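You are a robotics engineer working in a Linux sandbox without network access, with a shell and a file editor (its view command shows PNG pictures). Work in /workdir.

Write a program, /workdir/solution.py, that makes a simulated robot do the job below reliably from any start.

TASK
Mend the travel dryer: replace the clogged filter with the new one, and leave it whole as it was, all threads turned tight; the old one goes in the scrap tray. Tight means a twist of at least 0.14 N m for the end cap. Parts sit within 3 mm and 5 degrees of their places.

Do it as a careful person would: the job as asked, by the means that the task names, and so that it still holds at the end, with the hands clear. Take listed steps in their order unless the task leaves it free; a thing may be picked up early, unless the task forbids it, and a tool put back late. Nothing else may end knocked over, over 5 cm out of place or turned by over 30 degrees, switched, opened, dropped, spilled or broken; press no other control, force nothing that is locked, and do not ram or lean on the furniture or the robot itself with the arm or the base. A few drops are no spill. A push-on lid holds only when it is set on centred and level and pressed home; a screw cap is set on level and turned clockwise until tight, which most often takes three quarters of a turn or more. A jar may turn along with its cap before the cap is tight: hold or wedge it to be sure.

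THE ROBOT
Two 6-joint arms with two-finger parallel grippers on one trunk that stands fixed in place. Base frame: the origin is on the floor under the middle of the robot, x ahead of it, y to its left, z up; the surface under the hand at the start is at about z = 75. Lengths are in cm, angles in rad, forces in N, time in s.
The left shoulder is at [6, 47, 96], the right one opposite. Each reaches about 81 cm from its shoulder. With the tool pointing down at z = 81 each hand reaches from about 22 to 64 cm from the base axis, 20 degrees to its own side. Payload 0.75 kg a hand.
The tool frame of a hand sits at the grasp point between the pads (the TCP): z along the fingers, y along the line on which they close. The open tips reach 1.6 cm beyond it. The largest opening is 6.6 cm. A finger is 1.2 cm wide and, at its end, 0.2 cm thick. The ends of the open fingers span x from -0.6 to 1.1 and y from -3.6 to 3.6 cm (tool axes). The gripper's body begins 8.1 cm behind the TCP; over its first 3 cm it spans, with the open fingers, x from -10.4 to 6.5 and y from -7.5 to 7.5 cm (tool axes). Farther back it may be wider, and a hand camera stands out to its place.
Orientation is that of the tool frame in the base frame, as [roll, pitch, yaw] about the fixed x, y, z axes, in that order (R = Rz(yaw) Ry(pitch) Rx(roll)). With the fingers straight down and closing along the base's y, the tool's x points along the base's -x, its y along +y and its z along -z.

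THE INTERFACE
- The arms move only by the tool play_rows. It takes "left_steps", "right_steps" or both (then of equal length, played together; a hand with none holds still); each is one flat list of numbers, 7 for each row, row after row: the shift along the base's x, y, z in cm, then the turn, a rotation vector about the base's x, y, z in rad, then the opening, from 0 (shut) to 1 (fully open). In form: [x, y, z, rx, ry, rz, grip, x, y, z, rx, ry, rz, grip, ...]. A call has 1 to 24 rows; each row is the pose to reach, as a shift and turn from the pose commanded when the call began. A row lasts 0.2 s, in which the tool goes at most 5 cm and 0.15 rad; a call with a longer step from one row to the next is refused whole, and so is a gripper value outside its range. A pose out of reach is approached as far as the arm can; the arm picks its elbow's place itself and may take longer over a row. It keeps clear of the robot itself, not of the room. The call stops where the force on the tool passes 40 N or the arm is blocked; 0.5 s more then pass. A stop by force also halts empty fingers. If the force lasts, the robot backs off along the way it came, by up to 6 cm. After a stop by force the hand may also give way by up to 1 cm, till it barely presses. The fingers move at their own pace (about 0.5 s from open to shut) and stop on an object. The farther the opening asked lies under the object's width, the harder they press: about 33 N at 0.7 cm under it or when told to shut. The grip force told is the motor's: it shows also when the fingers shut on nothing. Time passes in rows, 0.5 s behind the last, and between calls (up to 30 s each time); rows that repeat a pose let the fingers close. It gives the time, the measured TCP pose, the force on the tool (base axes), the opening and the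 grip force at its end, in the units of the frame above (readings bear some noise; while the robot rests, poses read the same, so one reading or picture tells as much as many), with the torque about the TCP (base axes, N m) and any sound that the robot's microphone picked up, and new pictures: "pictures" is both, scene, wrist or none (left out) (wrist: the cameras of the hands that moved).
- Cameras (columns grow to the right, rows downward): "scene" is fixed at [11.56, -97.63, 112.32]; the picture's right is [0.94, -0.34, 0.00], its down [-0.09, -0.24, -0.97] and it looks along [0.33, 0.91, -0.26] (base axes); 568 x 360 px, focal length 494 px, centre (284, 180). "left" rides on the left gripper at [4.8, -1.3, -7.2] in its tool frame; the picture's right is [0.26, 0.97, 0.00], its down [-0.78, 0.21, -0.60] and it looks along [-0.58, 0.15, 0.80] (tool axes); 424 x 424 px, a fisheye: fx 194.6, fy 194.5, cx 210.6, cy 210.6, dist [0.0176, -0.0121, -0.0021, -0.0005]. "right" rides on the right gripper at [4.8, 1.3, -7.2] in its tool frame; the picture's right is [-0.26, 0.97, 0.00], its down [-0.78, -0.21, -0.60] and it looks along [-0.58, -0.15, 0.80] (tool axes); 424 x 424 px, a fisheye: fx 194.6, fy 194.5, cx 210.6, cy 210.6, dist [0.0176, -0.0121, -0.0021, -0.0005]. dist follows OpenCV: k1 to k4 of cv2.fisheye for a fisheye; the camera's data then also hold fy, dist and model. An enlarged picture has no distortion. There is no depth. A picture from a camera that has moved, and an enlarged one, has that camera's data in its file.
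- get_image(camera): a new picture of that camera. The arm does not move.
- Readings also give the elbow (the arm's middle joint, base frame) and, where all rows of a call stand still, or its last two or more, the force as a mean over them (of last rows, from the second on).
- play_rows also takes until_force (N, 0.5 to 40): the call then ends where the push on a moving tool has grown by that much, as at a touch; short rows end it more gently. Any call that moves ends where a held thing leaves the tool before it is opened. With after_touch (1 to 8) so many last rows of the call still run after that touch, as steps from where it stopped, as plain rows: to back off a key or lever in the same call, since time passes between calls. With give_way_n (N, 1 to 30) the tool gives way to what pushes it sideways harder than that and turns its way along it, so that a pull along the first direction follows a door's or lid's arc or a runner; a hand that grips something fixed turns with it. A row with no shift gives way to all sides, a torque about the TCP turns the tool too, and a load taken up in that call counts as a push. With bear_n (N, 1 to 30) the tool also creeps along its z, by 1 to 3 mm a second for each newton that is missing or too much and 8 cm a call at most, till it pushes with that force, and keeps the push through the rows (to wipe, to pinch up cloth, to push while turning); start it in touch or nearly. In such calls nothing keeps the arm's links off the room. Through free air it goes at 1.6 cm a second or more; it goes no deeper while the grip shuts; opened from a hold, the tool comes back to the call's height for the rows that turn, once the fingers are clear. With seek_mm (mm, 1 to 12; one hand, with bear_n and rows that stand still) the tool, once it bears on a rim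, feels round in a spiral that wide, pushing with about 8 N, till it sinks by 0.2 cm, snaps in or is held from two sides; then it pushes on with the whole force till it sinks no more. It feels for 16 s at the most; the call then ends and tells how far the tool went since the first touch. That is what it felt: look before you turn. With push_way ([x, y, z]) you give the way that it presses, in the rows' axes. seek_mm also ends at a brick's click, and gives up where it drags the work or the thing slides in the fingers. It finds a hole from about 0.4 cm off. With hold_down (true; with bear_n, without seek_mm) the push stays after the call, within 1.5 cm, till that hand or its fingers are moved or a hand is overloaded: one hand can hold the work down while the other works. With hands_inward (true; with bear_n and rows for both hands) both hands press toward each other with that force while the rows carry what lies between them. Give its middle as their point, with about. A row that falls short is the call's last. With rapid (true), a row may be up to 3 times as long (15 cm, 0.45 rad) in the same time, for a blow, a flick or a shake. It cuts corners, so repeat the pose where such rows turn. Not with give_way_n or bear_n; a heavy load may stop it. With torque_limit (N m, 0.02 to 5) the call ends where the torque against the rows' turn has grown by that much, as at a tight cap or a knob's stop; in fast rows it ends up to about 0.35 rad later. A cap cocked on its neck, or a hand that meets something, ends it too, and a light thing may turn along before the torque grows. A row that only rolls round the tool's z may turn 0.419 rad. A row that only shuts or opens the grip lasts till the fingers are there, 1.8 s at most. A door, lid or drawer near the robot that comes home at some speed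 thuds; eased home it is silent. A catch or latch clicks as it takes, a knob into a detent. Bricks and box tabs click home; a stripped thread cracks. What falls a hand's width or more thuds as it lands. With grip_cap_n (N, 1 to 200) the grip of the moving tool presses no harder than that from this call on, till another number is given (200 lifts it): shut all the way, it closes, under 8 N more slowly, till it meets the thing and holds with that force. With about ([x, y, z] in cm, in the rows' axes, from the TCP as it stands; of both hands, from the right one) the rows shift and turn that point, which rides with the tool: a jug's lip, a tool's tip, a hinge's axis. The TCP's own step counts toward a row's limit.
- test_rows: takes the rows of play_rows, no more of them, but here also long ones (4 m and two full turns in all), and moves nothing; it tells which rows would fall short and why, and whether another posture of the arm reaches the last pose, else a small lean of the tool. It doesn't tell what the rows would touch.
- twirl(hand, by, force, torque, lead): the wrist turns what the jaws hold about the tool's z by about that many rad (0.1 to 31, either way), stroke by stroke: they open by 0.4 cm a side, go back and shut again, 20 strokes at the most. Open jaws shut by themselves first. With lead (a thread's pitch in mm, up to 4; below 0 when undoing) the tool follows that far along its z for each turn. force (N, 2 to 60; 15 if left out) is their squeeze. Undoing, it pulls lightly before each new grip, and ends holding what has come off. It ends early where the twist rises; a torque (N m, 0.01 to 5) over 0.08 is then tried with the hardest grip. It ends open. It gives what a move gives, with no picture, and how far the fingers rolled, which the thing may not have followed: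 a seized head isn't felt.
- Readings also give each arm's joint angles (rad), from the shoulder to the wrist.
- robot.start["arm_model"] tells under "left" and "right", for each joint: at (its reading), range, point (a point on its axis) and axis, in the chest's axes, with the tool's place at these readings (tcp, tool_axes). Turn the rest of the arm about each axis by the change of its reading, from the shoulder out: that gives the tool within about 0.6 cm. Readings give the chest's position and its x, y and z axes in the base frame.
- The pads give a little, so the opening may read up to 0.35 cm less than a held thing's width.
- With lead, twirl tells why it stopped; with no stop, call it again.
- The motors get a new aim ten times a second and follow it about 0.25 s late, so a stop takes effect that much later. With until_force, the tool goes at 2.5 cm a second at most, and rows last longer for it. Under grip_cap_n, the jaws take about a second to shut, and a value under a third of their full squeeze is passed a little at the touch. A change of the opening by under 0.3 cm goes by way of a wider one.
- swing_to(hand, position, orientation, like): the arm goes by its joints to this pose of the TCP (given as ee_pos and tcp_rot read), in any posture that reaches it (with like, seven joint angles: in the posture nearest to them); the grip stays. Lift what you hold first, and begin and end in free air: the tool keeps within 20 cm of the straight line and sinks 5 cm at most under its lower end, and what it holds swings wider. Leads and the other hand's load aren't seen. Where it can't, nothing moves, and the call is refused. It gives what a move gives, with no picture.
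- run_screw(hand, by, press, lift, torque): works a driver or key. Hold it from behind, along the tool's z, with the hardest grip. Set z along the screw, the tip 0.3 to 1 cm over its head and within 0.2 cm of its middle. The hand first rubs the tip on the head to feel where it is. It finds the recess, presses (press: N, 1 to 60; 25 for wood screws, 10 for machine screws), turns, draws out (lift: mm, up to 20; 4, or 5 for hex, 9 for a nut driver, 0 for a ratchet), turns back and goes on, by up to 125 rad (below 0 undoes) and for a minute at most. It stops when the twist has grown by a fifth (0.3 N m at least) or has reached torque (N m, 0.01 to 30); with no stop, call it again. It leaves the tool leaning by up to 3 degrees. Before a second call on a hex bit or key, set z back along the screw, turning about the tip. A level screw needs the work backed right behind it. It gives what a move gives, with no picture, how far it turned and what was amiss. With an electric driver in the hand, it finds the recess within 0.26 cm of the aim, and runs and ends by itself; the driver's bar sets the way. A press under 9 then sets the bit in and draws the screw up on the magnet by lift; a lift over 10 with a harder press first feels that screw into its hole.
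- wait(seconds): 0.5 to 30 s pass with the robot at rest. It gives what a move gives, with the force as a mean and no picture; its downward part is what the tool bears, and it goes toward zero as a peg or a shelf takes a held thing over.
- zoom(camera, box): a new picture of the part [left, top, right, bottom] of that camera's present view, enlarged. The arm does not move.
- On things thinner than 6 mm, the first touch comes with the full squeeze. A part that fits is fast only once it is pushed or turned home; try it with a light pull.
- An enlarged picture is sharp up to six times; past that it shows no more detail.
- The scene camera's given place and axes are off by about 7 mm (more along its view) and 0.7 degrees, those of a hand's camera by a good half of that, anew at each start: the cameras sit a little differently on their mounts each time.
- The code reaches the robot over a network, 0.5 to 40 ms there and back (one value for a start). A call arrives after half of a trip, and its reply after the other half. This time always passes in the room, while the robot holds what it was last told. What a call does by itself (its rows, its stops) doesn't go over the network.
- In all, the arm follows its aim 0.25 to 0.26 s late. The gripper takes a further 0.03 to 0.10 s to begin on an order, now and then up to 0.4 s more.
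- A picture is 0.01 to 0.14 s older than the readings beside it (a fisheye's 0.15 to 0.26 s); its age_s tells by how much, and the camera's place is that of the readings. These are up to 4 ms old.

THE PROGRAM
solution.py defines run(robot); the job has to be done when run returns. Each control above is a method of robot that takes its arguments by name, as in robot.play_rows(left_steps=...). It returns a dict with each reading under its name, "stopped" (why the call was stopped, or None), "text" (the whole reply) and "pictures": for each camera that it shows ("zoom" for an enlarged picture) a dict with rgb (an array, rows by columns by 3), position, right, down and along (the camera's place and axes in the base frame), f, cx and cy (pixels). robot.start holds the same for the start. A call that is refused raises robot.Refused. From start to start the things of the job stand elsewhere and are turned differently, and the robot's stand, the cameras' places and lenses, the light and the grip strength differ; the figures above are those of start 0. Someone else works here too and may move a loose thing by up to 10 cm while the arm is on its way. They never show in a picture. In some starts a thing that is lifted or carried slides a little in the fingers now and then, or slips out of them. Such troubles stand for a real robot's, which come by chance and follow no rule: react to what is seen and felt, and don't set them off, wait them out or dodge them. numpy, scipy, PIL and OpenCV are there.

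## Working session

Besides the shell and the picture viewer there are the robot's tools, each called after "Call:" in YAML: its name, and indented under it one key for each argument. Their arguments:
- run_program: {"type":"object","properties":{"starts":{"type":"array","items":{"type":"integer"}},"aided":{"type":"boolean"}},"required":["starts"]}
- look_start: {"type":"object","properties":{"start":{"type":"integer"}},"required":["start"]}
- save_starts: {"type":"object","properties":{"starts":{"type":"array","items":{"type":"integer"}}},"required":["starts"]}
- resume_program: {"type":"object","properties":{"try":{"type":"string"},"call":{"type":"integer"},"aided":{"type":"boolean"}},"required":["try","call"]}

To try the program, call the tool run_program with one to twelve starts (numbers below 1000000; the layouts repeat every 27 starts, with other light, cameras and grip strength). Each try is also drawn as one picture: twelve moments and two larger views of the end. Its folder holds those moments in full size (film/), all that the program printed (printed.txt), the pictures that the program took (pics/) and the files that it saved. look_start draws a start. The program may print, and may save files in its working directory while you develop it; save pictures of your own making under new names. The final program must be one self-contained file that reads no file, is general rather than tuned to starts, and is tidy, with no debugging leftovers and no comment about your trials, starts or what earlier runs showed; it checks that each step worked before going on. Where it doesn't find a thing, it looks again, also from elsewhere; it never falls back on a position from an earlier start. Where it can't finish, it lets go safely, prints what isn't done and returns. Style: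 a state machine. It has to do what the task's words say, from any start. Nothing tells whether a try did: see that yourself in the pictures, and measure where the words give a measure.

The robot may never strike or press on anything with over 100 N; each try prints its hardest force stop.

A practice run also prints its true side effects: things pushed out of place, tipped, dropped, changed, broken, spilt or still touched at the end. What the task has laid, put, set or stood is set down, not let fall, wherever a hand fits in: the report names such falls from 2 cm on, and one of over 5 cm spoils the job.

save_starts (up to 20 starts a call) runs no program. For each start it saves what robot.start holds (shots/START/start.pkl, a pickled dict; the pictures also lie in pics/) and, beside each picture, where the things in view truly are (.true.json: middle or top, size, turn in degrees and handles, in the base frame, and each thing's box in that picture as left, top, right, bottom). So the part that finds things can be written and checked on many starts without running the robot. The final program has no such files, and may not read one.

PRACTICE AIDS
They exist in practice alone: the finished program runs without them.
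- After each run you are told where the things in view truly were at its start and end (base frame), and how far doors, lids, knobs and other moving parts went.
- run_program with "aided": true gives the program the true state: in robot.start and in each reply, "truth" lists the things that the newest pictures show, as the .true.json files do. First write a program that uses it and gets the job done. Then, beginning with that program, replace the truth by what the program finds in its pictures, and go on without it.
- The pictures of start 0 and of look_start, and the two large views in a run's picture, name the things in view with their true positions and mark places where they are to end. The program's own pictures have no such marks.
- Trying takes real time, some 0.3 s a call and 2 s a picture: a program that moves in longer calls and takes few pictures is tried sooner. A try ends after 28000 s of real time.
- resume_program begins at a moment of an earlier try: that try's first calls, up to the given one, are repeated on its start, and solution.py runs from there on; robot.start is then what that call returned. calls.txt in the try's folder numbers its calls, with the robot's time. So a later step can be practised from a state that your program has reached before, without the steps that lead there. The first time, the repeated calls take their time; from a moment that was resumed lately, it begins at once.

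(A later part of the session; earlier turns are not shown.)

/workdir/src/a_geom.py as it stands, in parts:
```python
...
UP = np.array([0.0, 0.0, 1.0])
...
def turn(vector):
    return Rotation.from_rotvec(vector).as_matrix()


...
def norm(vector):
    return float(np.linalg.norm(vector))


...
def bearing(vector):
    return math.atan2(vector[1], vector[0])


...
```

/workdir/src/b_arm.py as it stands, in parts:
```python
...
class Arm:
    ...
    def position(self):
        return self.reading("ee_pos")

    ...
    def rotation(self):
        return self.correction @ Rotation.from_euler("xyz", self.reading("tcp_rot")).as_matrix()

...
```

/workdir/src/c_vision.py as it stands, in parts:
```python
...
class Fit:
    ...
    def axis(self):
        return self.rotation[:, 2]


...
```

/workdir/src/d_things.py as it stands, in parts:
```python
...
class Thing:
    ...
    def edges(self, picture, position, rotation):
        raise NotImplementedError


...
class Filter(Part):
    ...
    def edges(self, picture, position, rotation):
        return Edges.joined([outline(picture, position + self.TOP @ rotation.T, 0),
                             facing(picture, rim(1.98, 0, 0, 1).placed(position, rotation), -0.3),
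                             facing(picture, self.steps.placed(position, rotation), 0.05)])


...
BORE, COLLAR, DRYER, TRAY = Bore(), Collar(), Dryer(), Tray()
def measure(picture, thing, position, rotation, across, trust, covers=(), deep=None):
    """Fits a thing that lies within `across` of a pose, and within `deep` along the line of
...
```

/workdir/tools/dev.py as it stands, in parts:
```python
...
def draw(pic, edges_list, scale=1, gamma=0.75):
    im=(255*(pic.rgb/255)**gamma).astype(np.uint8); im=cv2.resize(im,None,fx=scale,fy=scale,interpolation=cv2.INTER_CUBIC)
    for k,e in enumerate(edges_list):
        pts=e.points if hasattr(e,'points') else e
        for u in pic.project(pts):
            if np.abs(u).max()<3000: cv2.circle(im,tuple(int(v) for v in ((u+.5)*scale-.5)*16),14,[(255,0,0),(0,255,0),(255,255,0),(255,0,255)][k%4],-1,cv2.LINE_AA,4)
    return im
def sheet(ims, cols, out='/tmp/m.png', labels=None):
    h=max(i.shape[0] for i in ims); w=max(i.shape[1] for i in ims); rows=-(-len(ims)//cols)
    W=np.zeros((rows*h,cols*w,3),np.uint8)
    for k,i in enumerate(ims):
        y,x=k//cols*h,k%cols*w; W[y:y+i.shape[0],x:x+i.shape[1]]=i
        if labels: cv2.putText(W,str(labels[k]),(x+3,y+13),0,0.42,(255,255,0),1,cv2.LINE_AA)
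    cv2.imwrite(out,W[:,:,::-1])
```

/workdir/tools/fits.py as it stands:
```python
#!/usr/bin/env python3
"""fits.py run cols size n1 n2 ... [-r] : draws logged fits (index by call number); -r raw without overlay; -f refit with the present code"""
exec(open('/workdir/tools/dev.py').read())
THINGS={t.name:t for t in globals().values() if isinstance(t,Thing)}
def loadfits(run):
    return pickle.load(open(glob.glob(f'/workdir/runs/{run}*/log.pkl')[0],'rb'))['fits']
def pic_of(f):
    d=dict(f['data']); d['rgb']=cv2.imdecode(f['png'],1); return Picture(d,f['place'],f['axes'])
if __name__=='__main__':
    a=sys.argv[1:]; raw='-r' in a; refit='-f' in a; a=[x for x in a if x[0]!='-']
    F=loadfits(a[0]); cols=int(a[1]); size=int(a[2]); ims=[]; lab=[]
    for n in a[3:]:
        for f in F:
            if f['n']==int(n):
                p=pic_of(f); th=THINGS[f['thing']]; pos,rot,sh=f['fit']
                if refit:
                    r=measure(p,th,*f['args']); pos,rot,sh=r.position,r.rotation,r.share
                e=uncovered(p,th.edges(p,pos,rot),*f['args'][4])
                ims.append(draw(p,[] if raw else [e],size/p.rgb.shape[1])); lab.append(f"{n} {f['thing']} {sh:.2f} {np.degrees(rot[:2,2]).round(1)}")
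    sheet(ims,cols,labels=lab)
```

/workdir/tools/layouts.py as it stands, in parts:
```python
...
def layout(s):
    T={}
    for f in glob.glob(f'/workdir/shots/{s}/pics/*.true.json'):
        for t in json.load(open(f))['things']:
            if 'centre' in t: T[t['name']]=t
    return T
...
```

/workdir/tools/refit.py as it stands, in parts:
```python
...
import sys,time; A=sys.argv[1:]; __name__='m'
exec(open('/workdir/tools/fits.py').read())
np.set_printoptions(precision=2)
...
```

```bash
cd /workdir; cat tools/layouts.py | head -30; cat /tmp/wide.py | head -40; python3 - <<'EOF'
import sys
sys.path.insert(0,'/workdir/tools')
exec(open('/workdir/tools/layouts.py').read().split("if __name__")[0])
import numpy as np
for s in range(27):
    L=layout(s); print(s,L)
EOF
```

```text
import json,glob,numpy as np,pickle
def layout(s):
    T={}
    for f in glob.glob(f'/workdir/shots/{s}/pics/*.true.json'):
        for t in json.load(open(f))['things']:
            if 'centre' in t: T[t['name']]=t
    return T
if __name__=='__main__':
  for s in range(27):
    T=layout(s); g=lambda n:np.array(T[n]['centre'][:2]) if n in T else np.array([np.nan]*2)
    c,f,t=g('end cap'),g('new filter'),g('scrap tray'); y=T['cordless travel dryer']['yaw']
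    u=np.array([np.cos(np.radians(y)),np.sin(np.radians(y))]); v=np.array([-u[1],u[0]])
    print(s,'cap',c,'yaw',y,'filt',f,'d %.1f'%np.linalg.norm(f-c),'(u,v) %.0f %.0f'%((f-c)@u,(f-c)@v),'tray',t,T.get('scrap tray',{}).get('yaw'),'d %.1f'%np.linalg.norm(t-c),'(u,v) %.0f %.0f'%((t-c)@u,(t-c)@v), 'brush',g('old toothbrush'),'sponge',g('sponge'))
exec(open('/workdir/tools/dev.py').read())
sys.path.insert(0,'/workdir/tools'); from layouts import layout
import time
for s in range(27):
    T=layout(s); c=np.array(T['end cap']['centre'])-[0,0,.7]; yaw=math.radians(T['end cap']['yaw']); out=f'{s:2d}'
    for side in('left','right'):
        pic=Picture(loadpic(f'shots/{s}/pics/000_{side}.png')); t=time.time()
        fits=[measure(pic,DRYER,p,R,1.0,[1,1,1,.02,.02,.15]) for p,R in DRYER.guesses(pic)]
        if fits:
            f=max(fits,key=lambda f:f.share); out+=f' | dryer {(f.position-c).round(1)} {math.degrees(wrap(bearing(f.rotation[:,0])-yaw)):.0f} {f.share:.2f}'
        else: out+=' | dryer -'
        if side=='right':
            fits=[measure(pic,TRAY,p,R,1.0,[1,1,.7,.01,.01,.15]) for p,R in TRAY.guesses(pic)]
            tc=np.array(T['scrap tray']['centre'])-UP if 'scrap tray' in T else 0
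            out+=''.join(f' | tray {(f.position-tc).round(1)} {f.share:.2f}' for f in fits)
        else:
            fc=np.array(T['new filter']['centre'])+1.5*UP
            cs=find_circles(pic,np.array([34,18,78.]),28,2.1); out+=' | filt '+' '.join(f'{apart(p,fc):.1f}:{sc:.2f}' for p,sc in cs[:2])
    print(out)
0 {'cordless travel dryer': {'name': 'cordless travel dryer', 'centre': [28.4, 1.4, 83.4], 'size': [19.4, 11.6, 16.8], 'yaw': -80.0, 'tilt': 0, 'foot_top_z': [75.0, 91.8], 'box': [75, 83, 197, 148]}, 'new filter': {'name': 'new filter', 'centre': [37.6, 24.1, 76.5], 'size': [4.2, 4.2, 3.0], 'yaw': -123.0, 'tilt': 0, 'foot_top_z': [75.0, 78.0], 'box': [230, 161, 249, 181]}, 'end cap': {'name': 'end cap', 'centre': [27.7, 5.2, 92.5], 'size': [5.9, 5.9, 3.4], 'yaw': -80.0, 'tilt': 0, 'foot_top_z': [90.8, 94.2], 'box': [122, 101, 174, 151]}, 'scrap tray': {'name': 'scrap tray', 'centre': [39.0, -20.8, 76.4], 'size': [13.0, 10.0, 2.8], 'yaw': -61.0, 'tilt': 0, 'foot_top_z': [75.0, 77.8], 'box': [38, 112, 98, 173]}, 'old toothbrush': {'name': 'old toothbrush', 'centre': [51.0, -3.5, 75.8], 'size': [19.0, 1.5, 1.7], 'yaw': -10.0, 'tilt': 0, 'foot_top_z': [75.0, 76.7], 'handles': [[47.3, -2.9, 75.4]], 'box': [126, 162, 133, 171]}, 'brush-cleaning rake': {'name': 'brush-cleaning rake', 'centre': [50.1, 3.0, 75.7], 'size': [12.2, 3.8, 1.4], 'yaw': 10.0, 'tilt': 0, 'foot_top_z': [75.0, 76.4], 'box': [143, 173, 154, 212]}, 'sponge': {'name': 'sponge', 'centre': [50.0, 20.0, 76.6], 'corners': [[54.5, 17.0, 77.9], [54.5, 23.0, 75.3], [45.5, 23.0, 75.3], [45.5, 17.0, 75.3]], 'top_z': 78.2, 'box': [194, 190, 226, 227]}}
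1 {'cordless travel dryer': {'name': 'cordless travel dryer', 'centre': [29.1, -0.6, 83.4], 'size': [19.4, 11.6, 16.8], 'yaw': -128.0, 'tilt': 0, 'foot_top_z': [75.0, 91.8], 'box': [71, 58, 193, 161]}, 'new filter': {'name': 'new filter', 'centre': [26.1, 15.6, 76.5], 'size': [4.2, 4.2, 3.0], 'yaw': -76.0, 'tilt': 0, 'foot_top_z': [75.0, 78.0], 'box': [219, 101, 242, 123]}, 'end cap': {'name': 'end cap', 'centre': [31.5, 2.5, 92.5], 'size': [5.9, 5.9, 3.4], 'yaw': -128.0, 'tilt': 0, 'foot_top_z': [90.8, 94.2], 'box': [115, 120, 165, 168]}, 'scrap tray': {'name': 'scrap tray', 'centre': [31.1, -22.4, 76.4], 'size': [13.0, 10.0, 2.8], 'yaw': -68.0, 'tilt': 0, 'foot_top_z': [75.0, 77.8], 'box': [30, 75, 102, 146]}, 'brush-cleaning rake': {'name': 'brush-cleaning rake', 'centre': [50.1, 3.0, 75.7], 'size': [12.2, 3.8, 1.4], 'yaw': 10.0, 'tilt': 0, 'foot_top_z': [75.0, 76.4], 'box': [149, 171, 163, 212]}, 'sponge': {'name': 'sponge', 'centre': [50.0, 20.0, 76.6], 'corners': [[54.5, 17.0, 77.9], [54.5, 23.0, 75.3], [45.5, 23.0, 75.3], [45.5, 17.0, 75.3]], 'top_z': 78.2, 'box': [204, 189, 238, 226]}, 'old toothbrush': {'name': 'old toothbrush', 'centre': [51.0, -3.5, 75.8], 'size': [19.0, 1.5, 1.7], 'yaw': -10.0, 'tilt': 0, 'foot_top_z': [75.0, 76.7], 'handles': [[47.3, -2.9, 75.4]]}}
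2 {'cordless travel dryer': {'name': 'cordless travel dryer', 'centre': [31.8, 2.6, 83.4], 'size': [19.4, 11.6, 16.8], 'yaw': -101.0, 'tilt': 0, 'foot_top_z': [75.0, 91.8], 'box': [39, 56, 192, 156]}, 'new filter': {'name': 'new filter', 'centre': [40.5, 24.9, 76.5], 'size': [4.2, 4.2, 3.0], 'yaw': 145.0, 'tilt': 0, 'foot_top_z': [75.0, 78.0], 'box': [231, 151, 254, 176]}, 'end cap': {'name': 'end cap', 'centre': [32.5, 6.5, 92.5], 'size': [5.9, 5.9, 3.4], 'yaw': -101.0, 'tilt': 0, 'foot_top_z': [90.8, 94.2], 'box': [89, 89, 157, 155]}, 'scrap tray': {'name': 'scrap tray', 'centre': [35.5, -21.3, 76.4], 'size': [13.0, 10.0, 2.8], 'yaw': -122.0, 'tilt': 0, 'foot_top_z': [75.0, 77.8], 'box': [12, 60, 86, 156]}, 'sponge': {'name': 'sponge', 'centre': [50.0, 20.0, 76.6], 'corners': [[54.5, 17.0, 77.9], [54.5, 23.0, 75.3], [45.5, 23.0, 75.3], [45.5, 17.0, 75.3]], 'top_z': 78.2, 'box': [190, 173, 228, 220]}, 'old toothbrush': {'name': 'old toothbrush', 'centre': [51.0, -3.5, 75.8], 'size': [19.0, 1.5, 1.7], 'yaw': -10.0, 'tilt': 0, 'foot_top_z': [75.0, 76.7], 'handles': [[47.3, -2.9, 75.4]], 'box': [109, 148, 117, 160]}, 'brush-cleaning rake': {'name': 'brush-cleaning rake', 'centre': [50.1, 3.0, 75.7], 'size': [12.2, 3.8, 1.4], 'yaw': 10.0, 'tilt': 0, 'foot_top_z': [75.0, 76.4]}, 'lilac hairbrush': {'name': 'lilac hairbrush', 'centre': [55.6, 11.0, 76.4], 'size': [22.4, 4.8, 2.9], 'yaw': 3.0, 'tilt': 0, 'foot_top_z': [75.0, 77.9], 'box': [155, 164, 176, 245]}, 'hair dryer plug': {'name': 'hair dryer plug', 'centre': [52.8, 42.5, 79.1], 'size': [3.6, 4.0, 4.1], 'yaw': -90.0, 'tilt': 0, 'foot_top_z': [77.0, 81.1]}, 'plastic cup': {'name': 'plastic cup', 'centre': [65.5, 20.0, 80.0], 'size': [7.4, 7.2, 10.0], 'yaw': -90.0, 'tilt': 0, 'foot_top_z': [75.0, 85.0], 'box': [177, 234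, 209, 279]}}
3 {'cordless travel dryer': {'name': 'cordless travel dryer', 'centre': [28.7, -2.5, 83.4], 'size': [19.4, 11.6, 16.8], 'yaw': -131.0, 'tilt': 0, 'foot_top_z': [75.0, 91.8], 'box': [57, 50, 185, 162]}, 'new filter': {'name': 'new filter', 'centre': [37.1, 15.0, 76.5], 'size': [4.2, 4.2, 3.0], 'yaw': 44.0, 'tilt': 0, 'foot_top_z': [75.0, 78.0], 'box': [203, 145, 222, 167]}, 'end cap': {'name': 'end cap', 'centre': [31.3, 0.4, 92.5], 'size': [5.9, 5.9, 3.4], 'yaw': -131.0, 'tilt': 0, 'foot_top_z': [90.8, 94.2], 'box': [96, 116, 148, 166]}, 'scrap tray': {'name': 'scrap tray', 'centre': [31.5, -26.4, 76.4], 'size': [13.0, 10.0, 2.8], 'yaw': -114.0, 'tilt': 0, 'foot_top_z': [75.0, 77.8], 'box': [22, 68, 90, 151]}, 'old toothbrush': {'name': 'old toothbrush', 'centre': [51.0, -3.5, 75.8], 'size': [19.0, 1.5, 1.7], 'yaw': -10.0, 'tilt': 0, 'foot_top_z': [75.0, 76.7], 'handles': [[47.3, -2.9, 75.4]]}, 'brush-cleaning rake': {'name': 'brush-cleaning rake', 'centre': [50.1, 3.0, 75.7], 'size': [12.2, 3.8, 1.4], 'yaw': 10.0, 'tilt': 0, 'foot_top_z': [75.0, 76.4], 'box': [148, 169, 163, 209]}, 'sponge': {'name': 'sponge', 'centre': [50.0, 20.0, 76.6], 'corners': [[54.5, 17.0, 77.9], [54.5, 23.0, 75.3], [45.5, 23.0, 75.3], [45.5, 17.0, 75.3]], 'top_z': 78.2, 'box': [203, 186, 236, 225]}, 'dryer leaflet': {'name': 'dryer leaflet', 'centre': [66.5, -28.5, 88.3], 'size': [42.0, 19.3, 26.5], 'yaw': -90.0, 'tilt': 0, 'foot_top_z': [75.0, 101.5], 'box': [20, 175, 131, 319]}}
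4 {'cordless travel dryer': {'name': 'cordless travel dryer', 'centre': [33.2, 4.5, 83.4], 'size': [19.4, 11.6, 16.8], 'yaw': -66.0, 'tilt': 0, 'foot_top_z': [75.0, 91.8], 'box': [63, 83, 187, 167]}, 'new filter': {'name': 'new filter', 'centre': [37.3, 31.8, 76.5], 'size': [4.2, 4.2, 3.0], 'yaw': 52.0, 'tilt': 0, 'foot_top_z': [75.0, 78.0], 'box': [254, 149, 277, 172]}, 'end cap': {'name': 'end cap', 'centre': [31.6, 8.1, 92.5], 'size': [5.9, 5.9, 3.4], 'yaw': -66.0, 'tilt': 0, 'foot_top_z': [90.8, 94.2], 'box': [93, 108, 152, 167]}, 'scrap tray': {'name': 'scrap tray', 'centre': [47.2, -17.0, 76.4], 'size': [13.0, 10.0, 2.8], 'yaw': -77.0, 'tilt': 0, 'foot_top_z': [75.0, 77.8], 'box': [36, 149, 90, 196]}, 'sponge': {'name': 'sponge', 'centre': [55.0, 25.0, 76.6], 'corners': [[59.5, 22.0, 77.9], [59.5, 28.0, 75.3], [50.5, 28.0, 75.3], [50.5, 22.0, 75.3]], 'top_z': 78.2, 'box': [203, 200, 235, 239]}, 'brush-cleaning rake': {'name': 'brush-cleaning rake', 'centre': [55.1, 8.0, 75.7], 'size': [12.2, 3.8, 1.4], 'yaw': 10.0, 'tilt': 0, 'foot_top_z': [75.0, 76.4], 'box': [145, 188, 160, 227]}, 'old toothbrush': {'name': 'old toothbrush', 'centre': [56.0, 1.5, 75.8], 'size': [19.0, 1.5, 1.7], 'yaw': -10.0, 'tilt': 0, 'foot_top_z': [75.0, 76.7], 'handles': [[52.3, 2.1, 75.4]]}, 'lilac hairbrush': {'name': 'lilac hairbrush', 'centre': [60.6, 16.0, 76.4], 'size': [22.4, 4.8, 2.9], 'yaw': 3.0, 'tilt': 0, 'foot_top_z': [75.0, 77.9], 'box': [172, 194, 190, 259]}}
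5 {'cordless travel dryer': {'name': 'cordless travel dryer', 'centre': [32.9, 7.0, 83.4], 'size': [19.4, 11.6, 16.8], 'yaw': -39.0, 'tilt': 0, 'foot_top_z': [75.0, 91.8], 'box': [100, 90, 194, 170]}, 'new filter': {'name': 'new filter', 'centre': [30.6, 21.7, 76.5], 'size': [4.2, 4.2, 3.0], 'yaw': -97.0, 'tilt': 0, 'foot_top_z': [75.0, 78.0], 'box': [207, 122, 227, 142]}, 'end cap': {'name': 'end cap', 'centre': [29.9, 9.5, 92.5], 'size': [5.9, 5.9, 3.4], 'yaw': -39.0, 'tilt': 0, 'foot_top_z': [90.8, 94.2], 'box': [115, 108, 161, 151]}, 'scrap tray': {'name': 'scrap tray', 'centre': [30.5, -14.8, 76.4], 'size': [13.0, 10.0, 2.8], 'yaw': -75.0, 'tilt': 0, 'foot_top_z': [75.0, 77.8], 'box': [53, 78, 114, 132]}, 'old toothbrush': {'name': 'old toothbrush', 'centre': [56.0, 6.5, 75.8], 'size': [19.0, 1.5, 1.7], 'yaw': -10.0, 'tilt': 0, 'foot_top_z': [75.0, 76.7], 'handles': [[52.3, 7.1, 75.4]], 'box': [135, 176, 153, 226]}, 'brush-cleaning rake': {'name': 'brush-cleaning rake', 'centre': [55.1, 13.0, 75.7], 'size': [12.2, 3.8, 1.4], 'yaw': 10.0, 'tilt': 0, 'foot_top_z': [75.0, 76.4], 'box': [160, 186, 171, 222]}}
6 {'cordless travel dryer': {'name': 'cordless travel dryer', 'centre': [33.0, 9.4, 83.4], 'size': [19.4, 11.6, 16.8], 'yaw': -96.0, 'tilt': 0, 'foot_top_z': [75.0, 91.8], 'box': [38, 66, 158, 147]}, 'new filter': {'name': 'new filter', 'centre': [38.8, 30.1, 76.5], 'size': [4.2, 4.2, 3.0], 'yaw': 75.0, 'tilt': 0, 'foot_top_z': [75.0, 78.0], 'box': [180, 132, 199, 152]}, 'end cap': {'name': 'end cap', 'centre': [33.4, 13.3, 92.5], 'size': [5.9, 5.9, 3.4], 'yaw': -96.0, 'tilt': 0, 'foot_top_z': [90.8, 94.2], 'box': [73, 93, 121, 140]}, 'scrap tray': {'name': 'scrap tray', 'centre': [31.2, -14.6, 76.4], 'size': [13.0, 10.0, 2.8], 'yaw': -80.0, 'tilt': 0, 'foot_top_z':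 [75.0, 77.8], 'box': [6, 50, 76, 127]}, 'old toothbrush': {'name': 'old toothbrush', 'centre': [51.0, 1.5, 75.8], 'size': [19.0, 1.5, 1.7], 'yaw': -10.0, 'tilt': 0, 'foot_top_z': [75.0, 76.7], 'handles': [[47.3, 2.1, 75.4]], 'box': [78, 133, 90, 178]}, 'brush-cleaning rake': {'name': 'brush-cleaning rake', 'centre': [50.1, 8.0, 75.7], 'size': [12.2, 3.8, 1.4], 'yaw': 10.0, 'tilt': 0, 'foot_top_z': [75.0, 76.4], 'box': [93, 141, 108, 173]}, 'sponge': {'name': 'sponge', 'centre': [50.0, 25.0, 76.6], 'corners': [[54.5, 22.0, 77.9], [54.5, 28.0, 75.3], [45.5, 28.0, 75.3], [45.5, 22.0, 75.3]], 'top_z': 78.2, 'box': [145, 156, 177, 197]}, 'spray bottle trigger': {'name': 'spray bottle trigger', 'centre': [65.3, 49.5, 97.5], 'handles': [[64.6, 49.5, 97.0]], 'moves': 'turns', 'axis': [0.0, -1.0, 0.0], 'pivot': [65.7, 49.5, 99.8], 'now': -0.0, 'shut_open': [0.0, 20.0], 'box': [234, 282, 243, 298]}}
7 {'cordless travel dryer': {'name': 'cordless travel dryer', 'centre': [27.2, -5.5, 83.4], 'size': [19.4, 11.6, 16.8], 'yaw': -74.0, 'tilt': 0, 'foot_top_z': [75.0, 91.8], 'box': [58, 76, 186, 147]}, 'new filter': {'name': 'new filter', 'centre': [29.4, 9.8, 76.5], 'size': [4.2, 4.2, 3.0], 'yaw': -176.0, 'tilt': 0, 'foot_top_z': [75.0, 78.0], 'box': [194, 122, 216, 144]}, 'end cap': {'name': 'end cap', 'centre': [26.1, -1.7, 92.5], 'size': [5.9, 5.9, 3.4], 'yaw': -74.0, 'tilt': 0, 'foot_top_z': [90.8, 94.2], 'box': [92, 83, 151, 139]}, 'scrap tray': {'name': 'scrap tray', 'centre': [31.3, -28.3, 76.4], 'size': [13.0, 10.0, 2.8], 'yaw': -118.0, 'tilt': 0, 'foot_top_z': [75.0, 77.8], 'box': [25, 74, 89, 155]}, 'old toothbrush': {'name': 'old toothbrush', 'centre': [51.0, -8.5, 75.8], 'size': [19.0, 1.5, 1.7], 'yaw': -10.0, 'tilt': 0, 'foot_top_z': [75.0, 76.7], 'handles': [[47.3, -7.9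, 75.4]]}, 'brush-cleaning rake': {'name': 'brush-cleaning rake', 'centre': [50.1, -2.0, 75.7], 'size': [12.2, 3.8, 1.4], 'yaw': 10.0, 'tilt': 0, 'foot_top_z': [75.0, 76.4], 'box': [136, 188, 149, 221]}, 'sponge': {'name': 'sponge', 'centre': [50.0, 15.0, 76.6], 'corners': [[54.5, 12.0, 77.9], [54.5, 18.0, 75.3], [45.5, 18.0, 75.3], [45.5, 12.0, 75.3]], 'top_z': 78.2, 'box': [189, 198, 222, 238]}}
8 {'cordless travel dryer': {'name': 'cordless travel dryer', 'centre': [35.3, 5.1, 83.4], 'size': [19.4, 11.6, 16.8], 'yaw': -96.0, 'tilt': 0, 'foot_top_z': [75.0, 91.8], 'box': [15, 58, 163, 157]}, 'new filter': {'name': 'new filter', 'centre': [31.2, 22.5, 76.5], 'size': [4.2, 4.2, 3.0], 'yaw': -141.0, 'tilt': 0, 'foot_top_z': [75.0, 78.0], 'box': [189, 73, 214, 97]}, 'end cap': {'name': 'end cap', 'centre': [35.7, 9.0, 92.5], 'size': [5.9, 5.9, 3.4], 'yaw': -96.0, 'tilt': 0, 'foot_top_z': [90.8, 94.2], 'box': [48, 84, 115, 152]}, 'scrap tray': {'name': 'scrap tray', 'centre': [43.1, -17.6, 76.4], 'size': [13.0, 10.0, 2.8], 'yaw': -104.0, 'tilt': 0, 'foot_top_z': [75.0, 77.8], 'box': [1, 91, 64, 172]}, 'sponge': {'name': 'sponge', 'centre': [55.0, 25.0, 76.6], 'corners': [[59.5, 22.0, 77.9], [59.5, 28.0, 75.3], [50.5, 28.0, 75.3], [50.5, 22.0, 75.3]], 'top_z': 78.2, 'box': [177, 174, 211, 220]}, 'brush-cleaning rake': {'name': 'brush-cleaning rake', 'centre': [55.1, 8.0, 75.7], 'size': [12.2, 3.8, 1.4], 'yaw': 10.0, 'tilt': 0, 'foot_top_z': [75.0, 76.4]}, 'lilac hairbrush': {'name': 'lilac hairbrush', 'centre': [60.6, 16.0, 76.4], 'size': [22.4, 4.8, 2.9], 'yaw': 3.0, 'tilt': 0, 'foot_top_z': [75.0, 77.9], 'box': [145, 167, 163, 245]}, 'hair dryer plug': {'name': 'hair dryer plug', 'centre': [57.8, 47.5, 79.1], 'size': [3.6, 4.0, 4.1], 'yaw': -90.0, 'tilt': 0, 'foot_top_z':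 [77.0, 81.1]}, 'old toothbrush': {'name': 'old toothbrush', 'centre': [56.0, 1.5, 75.8], 'size': [19.0, 1.5, 1.7], 'yaw': -10.0, 'tilt': 0, 'foot_top_z': [75.0, 76.7], 'handles': [[52.3, 2.1, 75.4]]}, 'plastic cup': {'name': 'plastic cup', 'centre': [70.5, 25.0, 80.0], 'size': [7.4, 7.2, 10.0], 'yaw': -90.0, 'tilt': 0, 'foot_top_z': [75.0, 85.0], 'box': [167, 232, 198, 278]}, 'spray bottle trigger': {'name': 'spray bottle trigger', 'centre': [70.3, 49.5, 97.5], 'handles': [[69.7, 49.5, 97.0]], 'moves': 'turns', 'axis': [0.0, -1.0, 0.0], 'pivot': [70.8, 49.5, 99.8], 'now': -0.0, 'shut_open': [0.0, 20.0], 'box': [278, 305, 290, 323]}}
< truncated lines 42-51 >
... [[54.5, 22.0, 77.9], [54.5, 28.0, 75.3], [45.5, 28.0, 75.3], [45.5, 22.0, 75.3]], 'top_z': 78.2, 'box': [172, 150, 207, 195]}, 'old toothbrush': {'name': 'old toothbrush', 'centre': [51.0, 1.5, 75.8], 'size': [19.0, 1.5, 1.7], 'yaw': -10.0, 'tilt': 0, 'foot_top_z': [75.0, 76.7], 'handles': [[47.3, 2.1, 75.4]], 'box': [95, 121, 108, 173]}, 'brush-cleaning rake': {'name': 'brush-cleaning rake', 'centre': [50.1, 8.0, 75.7], 'size': [12.2, 3.8, 1.4], 'yaw': 10.0, 'tilt': 0, 'foot_top_z': [75.0, 76.4], 'box': [112, 132, 128, 168]}, 'spray bottle trigger': {'name': 'spray bottle trigger', 'centre': [65.3, 49.5, 97.5], 'handles': [[64.7, 49.5, 97.0]], 'moves': 'turns', 'axis': [0.0, -1.0, 0.0], 'pivot': [65.8, 49.5, 99.8], 'now': -0.0, 'shut_open': [0.0, 20.0]}, 'lilac hairbrush': {'name': 'lilac hairbrush', 'centre': [55.6, 16.0, 76.4], 'size': [22.4, 4.8, 2.9], 'yaw': 3.0, 'tilt': 0, 'foot_top_z': [75.0, 77.9], 'box': [139, 140, 161, 221]}, 'hair dryer plug': {'name': 'hair dryer plug', 'centre': [52.8, 47.5, 79.1], 'size': [3.6, 4.0, 4.1], 'yaw': -90.0, 'tilt': 0, 'foot_top_z': [77.0, 81.1]}, 'plastic cup': {'name':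 'plastic cup', 'centre': [65.5, 25.0, 80.0], 'size': [7.4, 7.2, 10.0], 'yaw': -90.0, 'tilt': 0, 'foot_top_z': [75.0, 85.0], 'box': [160, 209, 190, 253]}}
19 {'cordless travel dryer': {'name': 'cordless travel dryer', 'centre': [36.4, 7.9, 83.4], 'size': [19.4, 11.6, 16.8], 'yaw': -93.0, 'tilt': 0, 'foot_top_z': [75.0, 91.8], 'box': [69, 103, 192, 174]}, 'new filter': {'name': 'new filter', 'centre': [41.4, 24.6, 76.5], 'size': [4.2, 4.2, 3.0], 'yaw': -98.0, 'tilt': 0, 'foot_top_z': [75.0, 78.0], 'box': [207, 154, 226, 176]}, 'end cap': {'name': 'end cap', 'centre': [36.6, 11.7, 92.5], 'size': [5.9, 5.9, 3.4], 'yaw': -93.0, 'tilt': 0, 'foot_top_z': [90.8, 94.2], 'box': [118, 135, 166, 185]}, 'scrap tray': {'name': 'scrap tray', 'centre': [41.1, -17.7, 76.4], 'size': [13.0, 10.0, 2.8], 'yaw': -61.0, 'tilt': 0, 'foot_top_z': [75.0, 77.8], 'box': [25, 104, 84, 169]}, 'old toothbrush': {'name': 'old toothbrush', 'centre': [56.0, 6.5, 75.8], 'size': [19.0, 1.5, 1.7], 'yaw': -10.0, 'tilt': 0, 'foot_top_z': [75.0, 76.7], 'handles': [[52.3, 7.1, 75.4]], 'box': [127, 183, 142, 227]}, 'brush-cleaning rake': {'name': 'brush-cleaning rake', 'centre': [55.1, 13.0, 75.7], 'size': [12.2, 3.8, 1.4], 'yaw': 10.0, 'tilt': 0, 'foot_top_z': [75.0, 76.4], 'box': [154, 181, 166, 220]}, 'sponge': {'name': 'sponge', 'centre': [55.0, 30.0, 76.6], 'corners': [[59.5, 27.0, 77.9], [59.5, 33.0, 75.3], [50.5, 33.0, 75.3], [50.5, 27.0, 75.3]], 'top_z': 78.2, 'box': [207, 196, 240, 234]}}
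20 {'cordless travel dryer': {'name': 'cordless travel dryer', 'centre': [31.8, 11.8, 83.4], 'size': [19.4, 11.6, 16.8], 'yaw': -77.0, 'tilt': 0, 'foot_top_z': [75.0, 91.8], 'box': [80, 77, 200, 139]}, 'new filter': {'name': 'new filter', 'centre': [30.1, 30.8, 76.5], 'size': [4.2, 4.2, 3.0], 'yaw': -141.0, 'tilt': 0, 'foot_top_z': [75.0, 78.0], 'box': [230, 110, 251, 130]}, 'end cap': {'name': 'end cap', 'centre': [30.9, 15.6, 92.5], 'size': [5.9, 5.9, 3.4], 'yaw': -77.0, 'tilt': 0, 'foot_top_z': [90.8, 94.2], 'box': [118, 86, 169, 132]}, 'scrap tray': {'name': 'scrap tray', 'centre': [34.5, -12.1, 76.4], 'size': [13.0, 10.0, 2.8], 'yaw': -109.0, 'tilt': 0, 'foot_top_z': [75.0, 77.8], 'box': [45, 65, 107, 138]}, 'old toothbrush': {'name': 'old toothbrush', 'centre': [51.0, 11.5, 75.8], 'size': [19.0, 1.5, 1.7], 'yaw': -10.0, 'tilt': 0, 'foot_top_z': [75.0, 76.7], 'handles': [[47.3, 12.1, 75.4]]}, 'brush-cleaning rake': {'name': 'brush-cleaning rake', 'centre': [50.1, 18.0, 75.7], 'size': [12.2, 3.8, 1.4], 'yaw': 10.0, 'tilt': 0, 'foot_top_z': [75.0, 76.4], 'box': [160, 157, 172, 199]}, 'sponge': {'name': 'sponge', 'centre': [50.0, 35.0, 76.6], 'corners': [[54.5, 32.0, 77.9], [54.5, 38.0, 75.3], [45.5, 38.0, 75.3], [45.5, 32.0, 75.3]], 'top_z': 78.2, 'box': [211, 180, 247, 221]}, 'dryer leaflet': {'name': 'dryer leaflet', 'centre': [66.5, -13.5, 88.3], 'size': [42.0, 19.3, 26.5], 'yaw': -90.0, 'tilt': 0, 'foot_top_z': [75.0, 101.5], 'box': [33, 212, 129, 276]}}
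21 {'cordless travel dryer': {'name': 'cordless travel dryer', 'centre': [30.1, 4.1, 83.4], 'size': [19.4, 11.6, 16.8], 'yaw': -116.0, 'tilt': 0, 'foot_top_z': [75.0, 91.8], 'box': [35, 32, 170, 141]}, 'new filter': {'name': 'new filter', 'centre': [27.1, 21.3, 76.5], 'size': [4.2, 4.2, 3.0], 'yaw': -159.0, 'tilt': 0, 'foot_top_z': [75.0, 78.0], 'box': [188, 76, 210, 96]}, 'end cap': {'name': 'end cap', 'centre': [31.8, 7.6, 92.5], 'size': [5.9, 5.9, 3.4], 'yaw': -116.0, 'tilt': 0, 'foot_top_z': [90.8, 94.2], 'box': [67, 75, 121, 128]}, 'scrap tray': {'name': 'scrap tray', 'centre': [27.2, -17.5, 76.4], 'size': [13.0, 10.0, 2.8], 'yaw': -57.0, 'tilt': 0, 'foot_top_z': [75.0, 77.8], 'box': [20, 35, 90, 113]}, 'old toothbrush': {'name': 'old toothbrush', 'centre': [51.0, 1.5, 75.8], 'size': [19.0, 1.5, 1.7], 'yaw': -10.0, 'tilt': 0, 'foot_top_z': [75.0, 76.7], 'handles': [[47.3, 2.1, 75.4]], 'box': [103, 131, 116, 171]}, 'sponge': {'name': 'sponge', 'centre': [50.0, 25.0, 76.6], 'corners': [[54.5, 22.0, 77.9], [54.5, 28.0, 75.3], [45.5, 28.0, 75.3], [45.5, 22.0, 75.3]], 'top_z': 78.2, 'box': [173, 161, 208, 204]}, 'brush-cleaning rake': {'name': 'brush-cleaning rake', 'centre': [50.1, 8.0, 75.7], 'size': [12.2, 3.8, 1.4], 'yaw': 10.0, 'tilt': 0, 'foot_top_z': [75.0, 76.4], 'box': [120, 143, 132, 167]}, 'spray bottle trigger': {'name': 'spray bottle trigger', 'centre': [65.3, 49.5, 97.5], 'handles': [[64.7, 49.5, 97.0]], 'moves': 'turns', 'axis': [0.0, -1.0, 0.0], 'pivot': [65.8, 49.5, 99.8], 'now': -0.0, 'shut_open': [0.0, 20.0], 'box': [262, 295, 272, 312]}, 'hair dryer plug': {'name': 'hair dryer plug', 'centre': [52.8, 47.5, 79.1], 'size': [3.6, 4.0, 4.1], 'yaw': -90.0, 'tilt': 0, 'foot_top_z': [77.0, 81.1]}, 'lilac hairbrush': {'name': 'lilac hairbrush', 'centre': [55.6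, 16.0, 76.4], 'size': [22.4, 4.8, 2.9], 'yaw': 3.0, 'tilt': 0, 'foot_top_z': [75.0, 77.9], 'box': [143, 151, 165, 226]}}
22 {'cordless travel dryer': {'name': 'cordless travel dryer', 'centre': [35.3, 6.5, 83.4], 'size': [19.4, 11.6, 16.8], 'yaw': -104.0, 'tilt': 0, 'foot_top_z': [75.0, 91.8], 'box': [8, 42, 165, 159]}, 'new filter': {'name': 'new filter', 'centre': [40.2, 25.7, 76.5], 'size': [4.2, 4.2, 3.0], 'yaw': 86.0, 'tilt': 0, 'foot_top_z': [75.0, 78.0], 'box': [189, 117, 213, 141]}, 'end cap': {'name': 'end cap', 'centre': [36.2, 10.3, 92.5], 'size': [5.9, 5.9, 3.4], 'yaw': -104.0, 'tilt': 0, 'foot_top_z': [90.8, 94.2], 'box': [50, 84, 118, 153]}, 'scrap tray': {'name': 'scrap tray', 'centre': [35.9, -14.0, 76.4], 'size': [13.0, 10.0, 2.8], 'yaw': -66.0, 'tilt': 0, 'foot_top_z': [75.0, 77.8], 'box': [-2, 52, 73, 144]}, 'sponge': {'name': 'sponge', 'centre': [55.0, 30.0, 76.6], 'corners': [[59.5, 27.0, 77.9], [59.5, 33.0, 75.3], [50.5, 33.0, 75.3], [50.5, 27.0, 75.3]], 'top_z': 78.2, 'box': [190, 171, 226, 215]}, 'brush-cleaning rake': {'name': 'brush-cleaning rake', 'centre': [55.1, 13.0, 75.7], 'size': [12.2, 3.8, 1.4], 'yaw': 10.0, 'tilt': 0, 'foot_top_z': [75.0, 76.4]}, 'old toothbrush': {'name': 'old toothbrush', 'centre': [56.0, 6.5, 75.8], 'size': [19.0, 1.5, 1.7], 'yaw': -10.0, 'tilt': 0, 'foot_top_z': [75.0, 76.7], 'handles': [[52.3, 7.1, 75.4]], 'box': [108, 146, 116, 160]}, 'lilac hairbrush': {'name': 'lilac hairbrush', 'centre': [60.6, 21.0, 76.4], 'size': [22.4, 4.8, 2.9], 'yaw': 3.0, 'tilt': 0, 'foot_top_z': [75.0, 77.9], 'box': [156, 164, 176, 240]}, 'plastic cup': {'name': 'plastic cup', 'centre': [70.5, 30.0, 80.0], 'size': [7.4, 7.2, 10.0], 'yaw': -90.0, 'tilt': 0, 'foot_top_z': [75.0, 85.0], 'box': [182, 227, 212, 271]}, 'hair dryer plug': {'name':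 'hair dryer plug', 'centre': [57.8, 52.5, 79.1], 'size': [3.6, 4.0, 4.1], 'yaw': -90.0, 'tilt': 0, 'foot_top_z': [77.0, 81.1]}}
23 {'cordless travel dryer': {'name': 'cordless travel dryer', 'centre': [33.5, 8.3, 83.4], 'size': [19.4, 11.6, 16.8], 'yaw': -79.0, 'tilt': 0, 'foot_top_z': [75.0, 91.8], 'box': [43, 51, 171, 128]}, 'new filter': {'name': 'new filter', 'centre': [36.6, 29.1, 76.5], 'size': [4.2, 4.2, 3.0], 'yaw': -34.0, 'tilt': 0, 'foot_top_z': [75.0, 78.0], 'box': [202, 102, 223, 123]}, 'end cap': {'name': 'end cap', 'centre': [32.8, 12.1, 92.5], 'size': [5.9, 5.9, 3.4], 'yaw': -79.0, 'tilt': 0, 'foot_top_z': [90.8, 94.2], 'box': [72, 60, 132, 115]}, 'scrap tray': {'name': 'scrap tray', 'centre': [40.3, -22.3, 76.4], 'size': [13.0, 10.0, 2.8], 'yaw': -103.0, 'tilt': 0, 'foot_top_z': [75.0, 77.8], 'box': [1, 66, 64, 147]}, 'sponge': {'name': 'sponge', 'centre': [55.0, 25.0, 76.6], 'corners': [[59.5, 22.0, 77.9], [59.5, 28.0, 75.3], [50.5, 28.0, 75.3], [50.5, 22.0, 75.3]], 'top_z': 78.2, 'box': [162, 158, 194, 200]}, 'old toothbrush': {'name': 'old toothbrush', 'centre': [56.0, 1.5, 75.8], 'size': [19.0, 1.5, 1.7], 'yaw': -10.0, 'tilt': 0, 'foot_top_z': [75.0, 76.7], 'handles': [[52.3, 2.1, 75.4]], 'box': [93, 133, 102, 168]}, 'hair dryer plug': {'name': 'hair dryer plug', 'centre': [57.8, 47.5, 79.1], 'size': [3.6, 4.0, 4.1], 'yaw': -90.0, 'tilt': 0, 'foot_top_z': [77.0, 81.1], 'box': [250, 203, 266, 221]}, 'spray bottle trigger': {'name': 'spray bottle trigger', 'centre': [70.3, 49.5, 97.5], 'handles': [[69.7, 49.5, 97.0]], 'moves': 'turns', 'axis': [0.0, -1.0, 0.0], 'pivot': [70.8, 49.5, 99.8], 'now': -0.0, 'shut_open': [0.0, 20.0], 'box': [252, 287, 261, 303]}, 'brush-cleaning rake': {'name': 'brush-cleaning rake', 'centre': [55.1, 8.0, 75.7], 'size': [12.2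, 3.8, 1.4], 'yaw': 10.0, 'tilt': 0, 'foot_top_z': [75.0, 76.4], 'box': [108, 143, 121, 164]}}
24 {'cordless travel dryer': {'name': 'cordless travel dryer', 'centre': [24.9, 9.6, 83.4], 'size': [19.4, 11.6, 16.8], 'yaw': -104.0, 'tilt': 0, 'foot_top_z': [75.0, 91.8], 'box': [2, -5, 156, 125]}, 'new filter': {'name': 'new filter', 'centre': [31.1, 28.7, 76.5], 'size': [4.2, 4.2, 3.0], 'yaw': 22.0, 'tilt': 0, 'foot_top_z': [75.0, 78.0], 'box': [156, 76, 180, 98]}, 'end cap': {'name': 'end cap', 'centre': [25.8, 13.4, 92.5], 'size': [5.9, 5.9, 3.4], 'yaw': -104.0, 'tilt': 0, 'foot_top_z': [90.8, 94.2], 'box': [28, 15, 105, 90]}, 'scrap tray': {'name': 'scrap tray', 'centre': [34.7, -16.1, 76.4], 'size': [13.0, 10.0, 2.8], 'yaw': -79.0, 'tilt': 0, 'foot_top_z': [75.0, 77.8], 'box': [2, 58, 54, 126]}, 'old toothbrush': {'name': 'old toothbrush', 'centre': [51.0, 6.5, 75.8], 'size': [19.0, 1.5, 1.7], 'yaw': -10.0, 'tilt': 0, 'foot_top_z': [75.0, 76.7], 'handles': [[47.3, 7.1, 75.4]], 'box': [72, 120, 85, 173]}, 'spray bottle trigger': {'name': 'spray bottle trigger', 'centre': [65.3, 54.5, 97.5], 'handles': [[64.6, 54.5, 97.0]], 'moves': 'turns', 'axis': [0.0, -1.0, 0.0], 'pivot': [65.7, 54.5, 99.8], 'now': -0.0, 'shut_open': [0.0, 20.0], 'box': [241, 280, 250, 298]}, 'sponge': {'name': 'sponge', 'centre': [50.0, 30.0, 76.6], 'corners': [[54.5, 27.0, 77.9], [54.5, 33.0, 75.3], [45.5, 33.0, 75.3], [45.5, 27.0, 75.3]], 'top_z': 78.2, 'box': [144, 144, 176, 189]}, 'brush-cleaning rake': {'name': 'brush-cleaning rake', 'centre': [50.1, 13.0, 75.7], 'size': [12.2, 3.8, 1.4], 'yaw': 10.0, 'tilt': 0, 'foot_top_z': [75.0, 76.4], 'box': [86, 130, 106, 168]}, 'hair dryer plug': {'name': 'hair dryer plug', 'centre': [52.8, 52.5, 79.1], 'size': [3.6, 4.0, 4.1], 'yaw': -90.0, 'tilt': 0, 'foot_top_z':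 [77.0, 81.1], 'box': [236, 190, 253, 209]}}
25 {'cordless travel dryer': {'name': 'cordless travel dryer', 'centre': [32.6, 9.4, 83.4], 'size': [19.4, 11.6, 16.8], 'yaw': -86.0, 'tilt': 0, 'foot_top_z': [75.0, 91.8], 'box': [11, 52, 150, 145]}, 'new filter': {'name': 'new filter', 'centre': [31.0, 28.5, 76.5], 'size': [4.2, 4.2, 3.0], 'yaw': 12.0, 'tilt': 0, 'foot_top_z': [75.0, 78.0], 'box': [177, 77, 202, 100]}, 'end cap': {'name': 'end cap', 'centre': [32.3, 13.3, 92.5], 'size': [5.9, 5.9, 3.4], 'yaw': -86.0, 'tilt': 0, 'foot_top_z': [90.8, 94.2], 'box': [31, 58, 99, 129]}, 'sponge': {'name': 'sponge', 'centre': [50.0, 30.0, 76.6], 'corners': [[54.5, 27.0, 77.9], [54.5, 33.0, 75.3], [45.5, 33.0, 75.3], [45.5, 27.0, 75.3]], 'top_z': 78.2, 'box': [165, 154, 200, 202]}, 'scrap tray': {'name': 'scrap tray', 'centre': [35.3, -14.0, 76.4], 'size': [13.0, 10.0, 2.8], 'yaw': -65.0, 'tilt': 0, 'foot_top_z': [75.0, 77.8], 'box': [-2, 63, 63, 144]}, 'hair dryer plug': {'name': 'hair dryer plug', 'centre': [52.8, 52.5, 79.1], 'size': [3.6, 4.0, 4.1], 'yaw': -90.0, 'tilt': 0, 'foot_top_z': [77.0, 81.1]}, 'spray bottle trigger': {'name': 'spray bottle trigger', 'centre': [65.3, 54.5, 97.5], 'handles': [[64.6, 54.5, 97.0]], 'moves': 'turns', 'axis': [0.0, -1.0, 0.0], 'pivot': [65.7, 54.5, 99.8], 'now': -0.0, 'shut_open': [0.0, 20.0]}, 'old toothbrush': {'name': 'old toothbrush', 'centre': [51.0, 6.5, 75.8], 'size': [19.0, 1.5, 1.7], 'yaw': -10.0, 'tilt': 0, 'foot_top_z': [75.0, 76.7], 'handles': [[47.3, 7.1, 75.4]], 'box': [85, 129, 96, 163]}, 'brush-cleaning rake': {'name': 'brush-cleaning rake', 'centre': [50.1, 13.0, 75.7], 'size': [12.2, 3.8, 1.4], 'yaw': 10.0, 'tilt': 0, 'foot_top_z': [75.0, 76.4], 'box': [101, 140, 116, 160]}, 'lilac hairbrush': {'name': 'lilac hairbrush', 'centre':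 [55.6, 21.0, 76.4], 'size': [22.4, 4.8, 2.9], 'yaw': 3.0, 'tilt': 0, 'foot_top_z': [75.0, 77.9], 'box': [133, 146, 153, 231]}, 'plastic cup': {'name': 'plastic cup', 'centre': [65.5, 30.0, 80.0], 'size': [7.4, 7.2, 10.0], 'yaw': -90.0, 'tilt': 0, 'foot_top_z': [75.0, 85.0], 'box': [155, 218, 187, 265]}}
26 {'cordless travel dryer': {'name': 'cordless travel dryer', 'centre': [32.2, 12.9, 83.4], 'size': [19.4, 11.6, 16.8], 'yaw': -55.0, 'tilt': 0, 'foot_top_z': [75.0, 91.8], 'box': [78, 86, 176, 153]}, 'new filter': {'name': 'new filter', 'centre': [41.6, 40.0, 76.5], 'size': [4.2, 4.2, 3.0], 'yaw': 177.0, 'tilt': 0, 'foot_top_z': [75.0, 78.0], 'box': [223, 166, 240, 185]}, 'end cap': {'name': 'end cap', 'centre': [30.0, 16.1, 92.5], 'size': [5.9, 5.9, 3.4], 'yaw': -55.0, 'tilt': 0, 'foot_top_z': [90.8, 94.2], 'box': [100, 99, 144, 141]}, 'scrap tray': {'name': 'scrap tray', 'centre': [33.9, -10.6, 76.4], 'size': [13.0, 10.0, 2.8], 'yaw': -110.0, 'tilt': 0, 'foot_top_z': [75.0, 77.8], 'box': [39, 82, 93, 149]}, 'old toothbrush': {'name': 'old toothbrush', 'centre': [56.0, 11.5, 75.8], 'size': [19.0, 1.5, 1.7], 'yaw': -10.0, 'tilt': 0, 'foot_top_z': [75.0, 76.7], 'handles': [[52.3, 12.1, 75.4]], 'box': [120, 200, 127, 220]}, 'brush-cleaning rake': {'name': 'brush-cleaning rake', 'centre': [55.1, 18.0, 75.7], 'size': [12.2, 3.8, 1.4], 'yaw': 10.0, 'tilt': 0, 'foot_top_z': [75.0, 76.4], 'box': [141, 179, 153, 214]}}
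```

```bash
cd /workdir; cat > /tmp/r.py <<'EOF'
import sys; sys.argv=['x']; __name__='m'
exec(open('/workdir/tools/fits.py').read())
sys.path.insert(0,'/workdir/tools'); from layouts import layout
out=[]
for s in range(27):
    T=layout(s); c=np.array(T['end cap']['centre'][:2]+[0.]); 
    out.append(f"{s}:{norm(c+[0,0,114]-[6,47,96]):.0f}/{norm(c+[3,0,120]-[6,47,96]):.0f}")
print(' '.join(out))
def fit_dryer(p,pos,rot,across,covers=(),tilt=0.03):
    fits=[]
    for y in (0,-.17,.17,-.34,.34):
        R=turn(UP*y)@rot; fits.append(measure(p,DRYER,pos+5*(rot-R)[:,0],R,across,(1.5,1.5,1.5,tilt,tilt,.15),covers))
    f=max(fits,key=lambda f:f.merit)
    g=measure(p,DRYER,f.position,f.rotation,0.6,(1.5,1.5,1.5,tilt,tilt,.15),covers)
    return f,g
ims=[];lab=[]
for f in loadfits('018'):
    if f['thing']=='dryer':
        p=pic_of(f); a=f['args']; r,g=fit_dryer(p,a[0],a[1],max(2,a[2]),a[4],a[3][3])
        print(f['n'],*[(x.position.round(1),round(math.degrees(bearing(x.rotation[:,0]))),np.degrees(x.axis[:2]).round(1),round(x.share,2)) for x in (r,g)])
        ims.append(draw(p,[DRYER.edges(p,g.position,g.rotation)],.8)); lab.append(f['n'])
sheet(ims,5,labels=lab)
EOF
python3 /tmp/r.py
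```

```text
0:50/54 1:54/58 2:52/56 3:56/60 4:50/54 5:48/52 6:47/51 7:56/59 8:51/56 9:49/53 10:46/50 11:49/53 12:47/51 13:44/48 14:45/49 15:52/55 16:49/53 17:41/45 18:50/54 19:50/54 20:44/48 21:50/54 22:51/55 23:48/52 24:43/47 25:46/51 26:43/48
8 (array([31.9,  8.3, 91.6]), -60, array([-1.5,  0.8]), 0.77) (array([31.8,  8.4, 91.3]), -60, array([-2.4,  2. ]), 0.79)
9 (array([31.8,  8.4, 91.5]), -60, array([-1.9,  1.1]), 0.78) (array([31.8,  8.5, 91.2]), -60, array([-2.5,  2.1]), 0.77)
10 (array([41.9, -9.2, 89.9]), 119, array([-0.3,  0.1]), 0.4) (array([42. , -9.3, 89.7]), 119, array([-0.1, -0.3]), 0.43)
13 (array([32.7,  8.1, 91.6]), -61, array([-0.6,  2.2]), 0.73) (array([32.6,  8.2, 91.5]), -62, array([-0.7,  2.8]), 0.78)
14 (array([32.8,  7.9, 91.9]), -64, array([0.1, 0.8]), 0.55) (array([32.7,  8.1, 91.8]), -64, array([-0.2,  1.9]), 0.55)
22 (array([31.4,  8.7, 91.9]), -64, array([-5.8, -2.6]), 0.79) (array([31.4,  8.7, 91.9]), -64, array([-5.9, -2.8]), 0.8)
24 (array([30.9,  8.5, 91.7]), -63, array([-0.6, -0.4]), 0.63) (array([30.9,  8.5, 91.7]), -63, array([-0.6, -0.4]), 0.62)
166 (array([31.2,  9.7, 91.9]), -65, array([-3.5, -1.6]), 0.81) (array([31.2,  9.7, 92. ]), -65, array([-3.5, -1.8]), 0.82)
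168 (array([31.1,  8.9, 92.6]), -66, array([ 2.3, -0.4]), 0.61) (array([31.1,  8.8, 92.6]), -66, array([ 2.3, -0.4]), 0.62)
```

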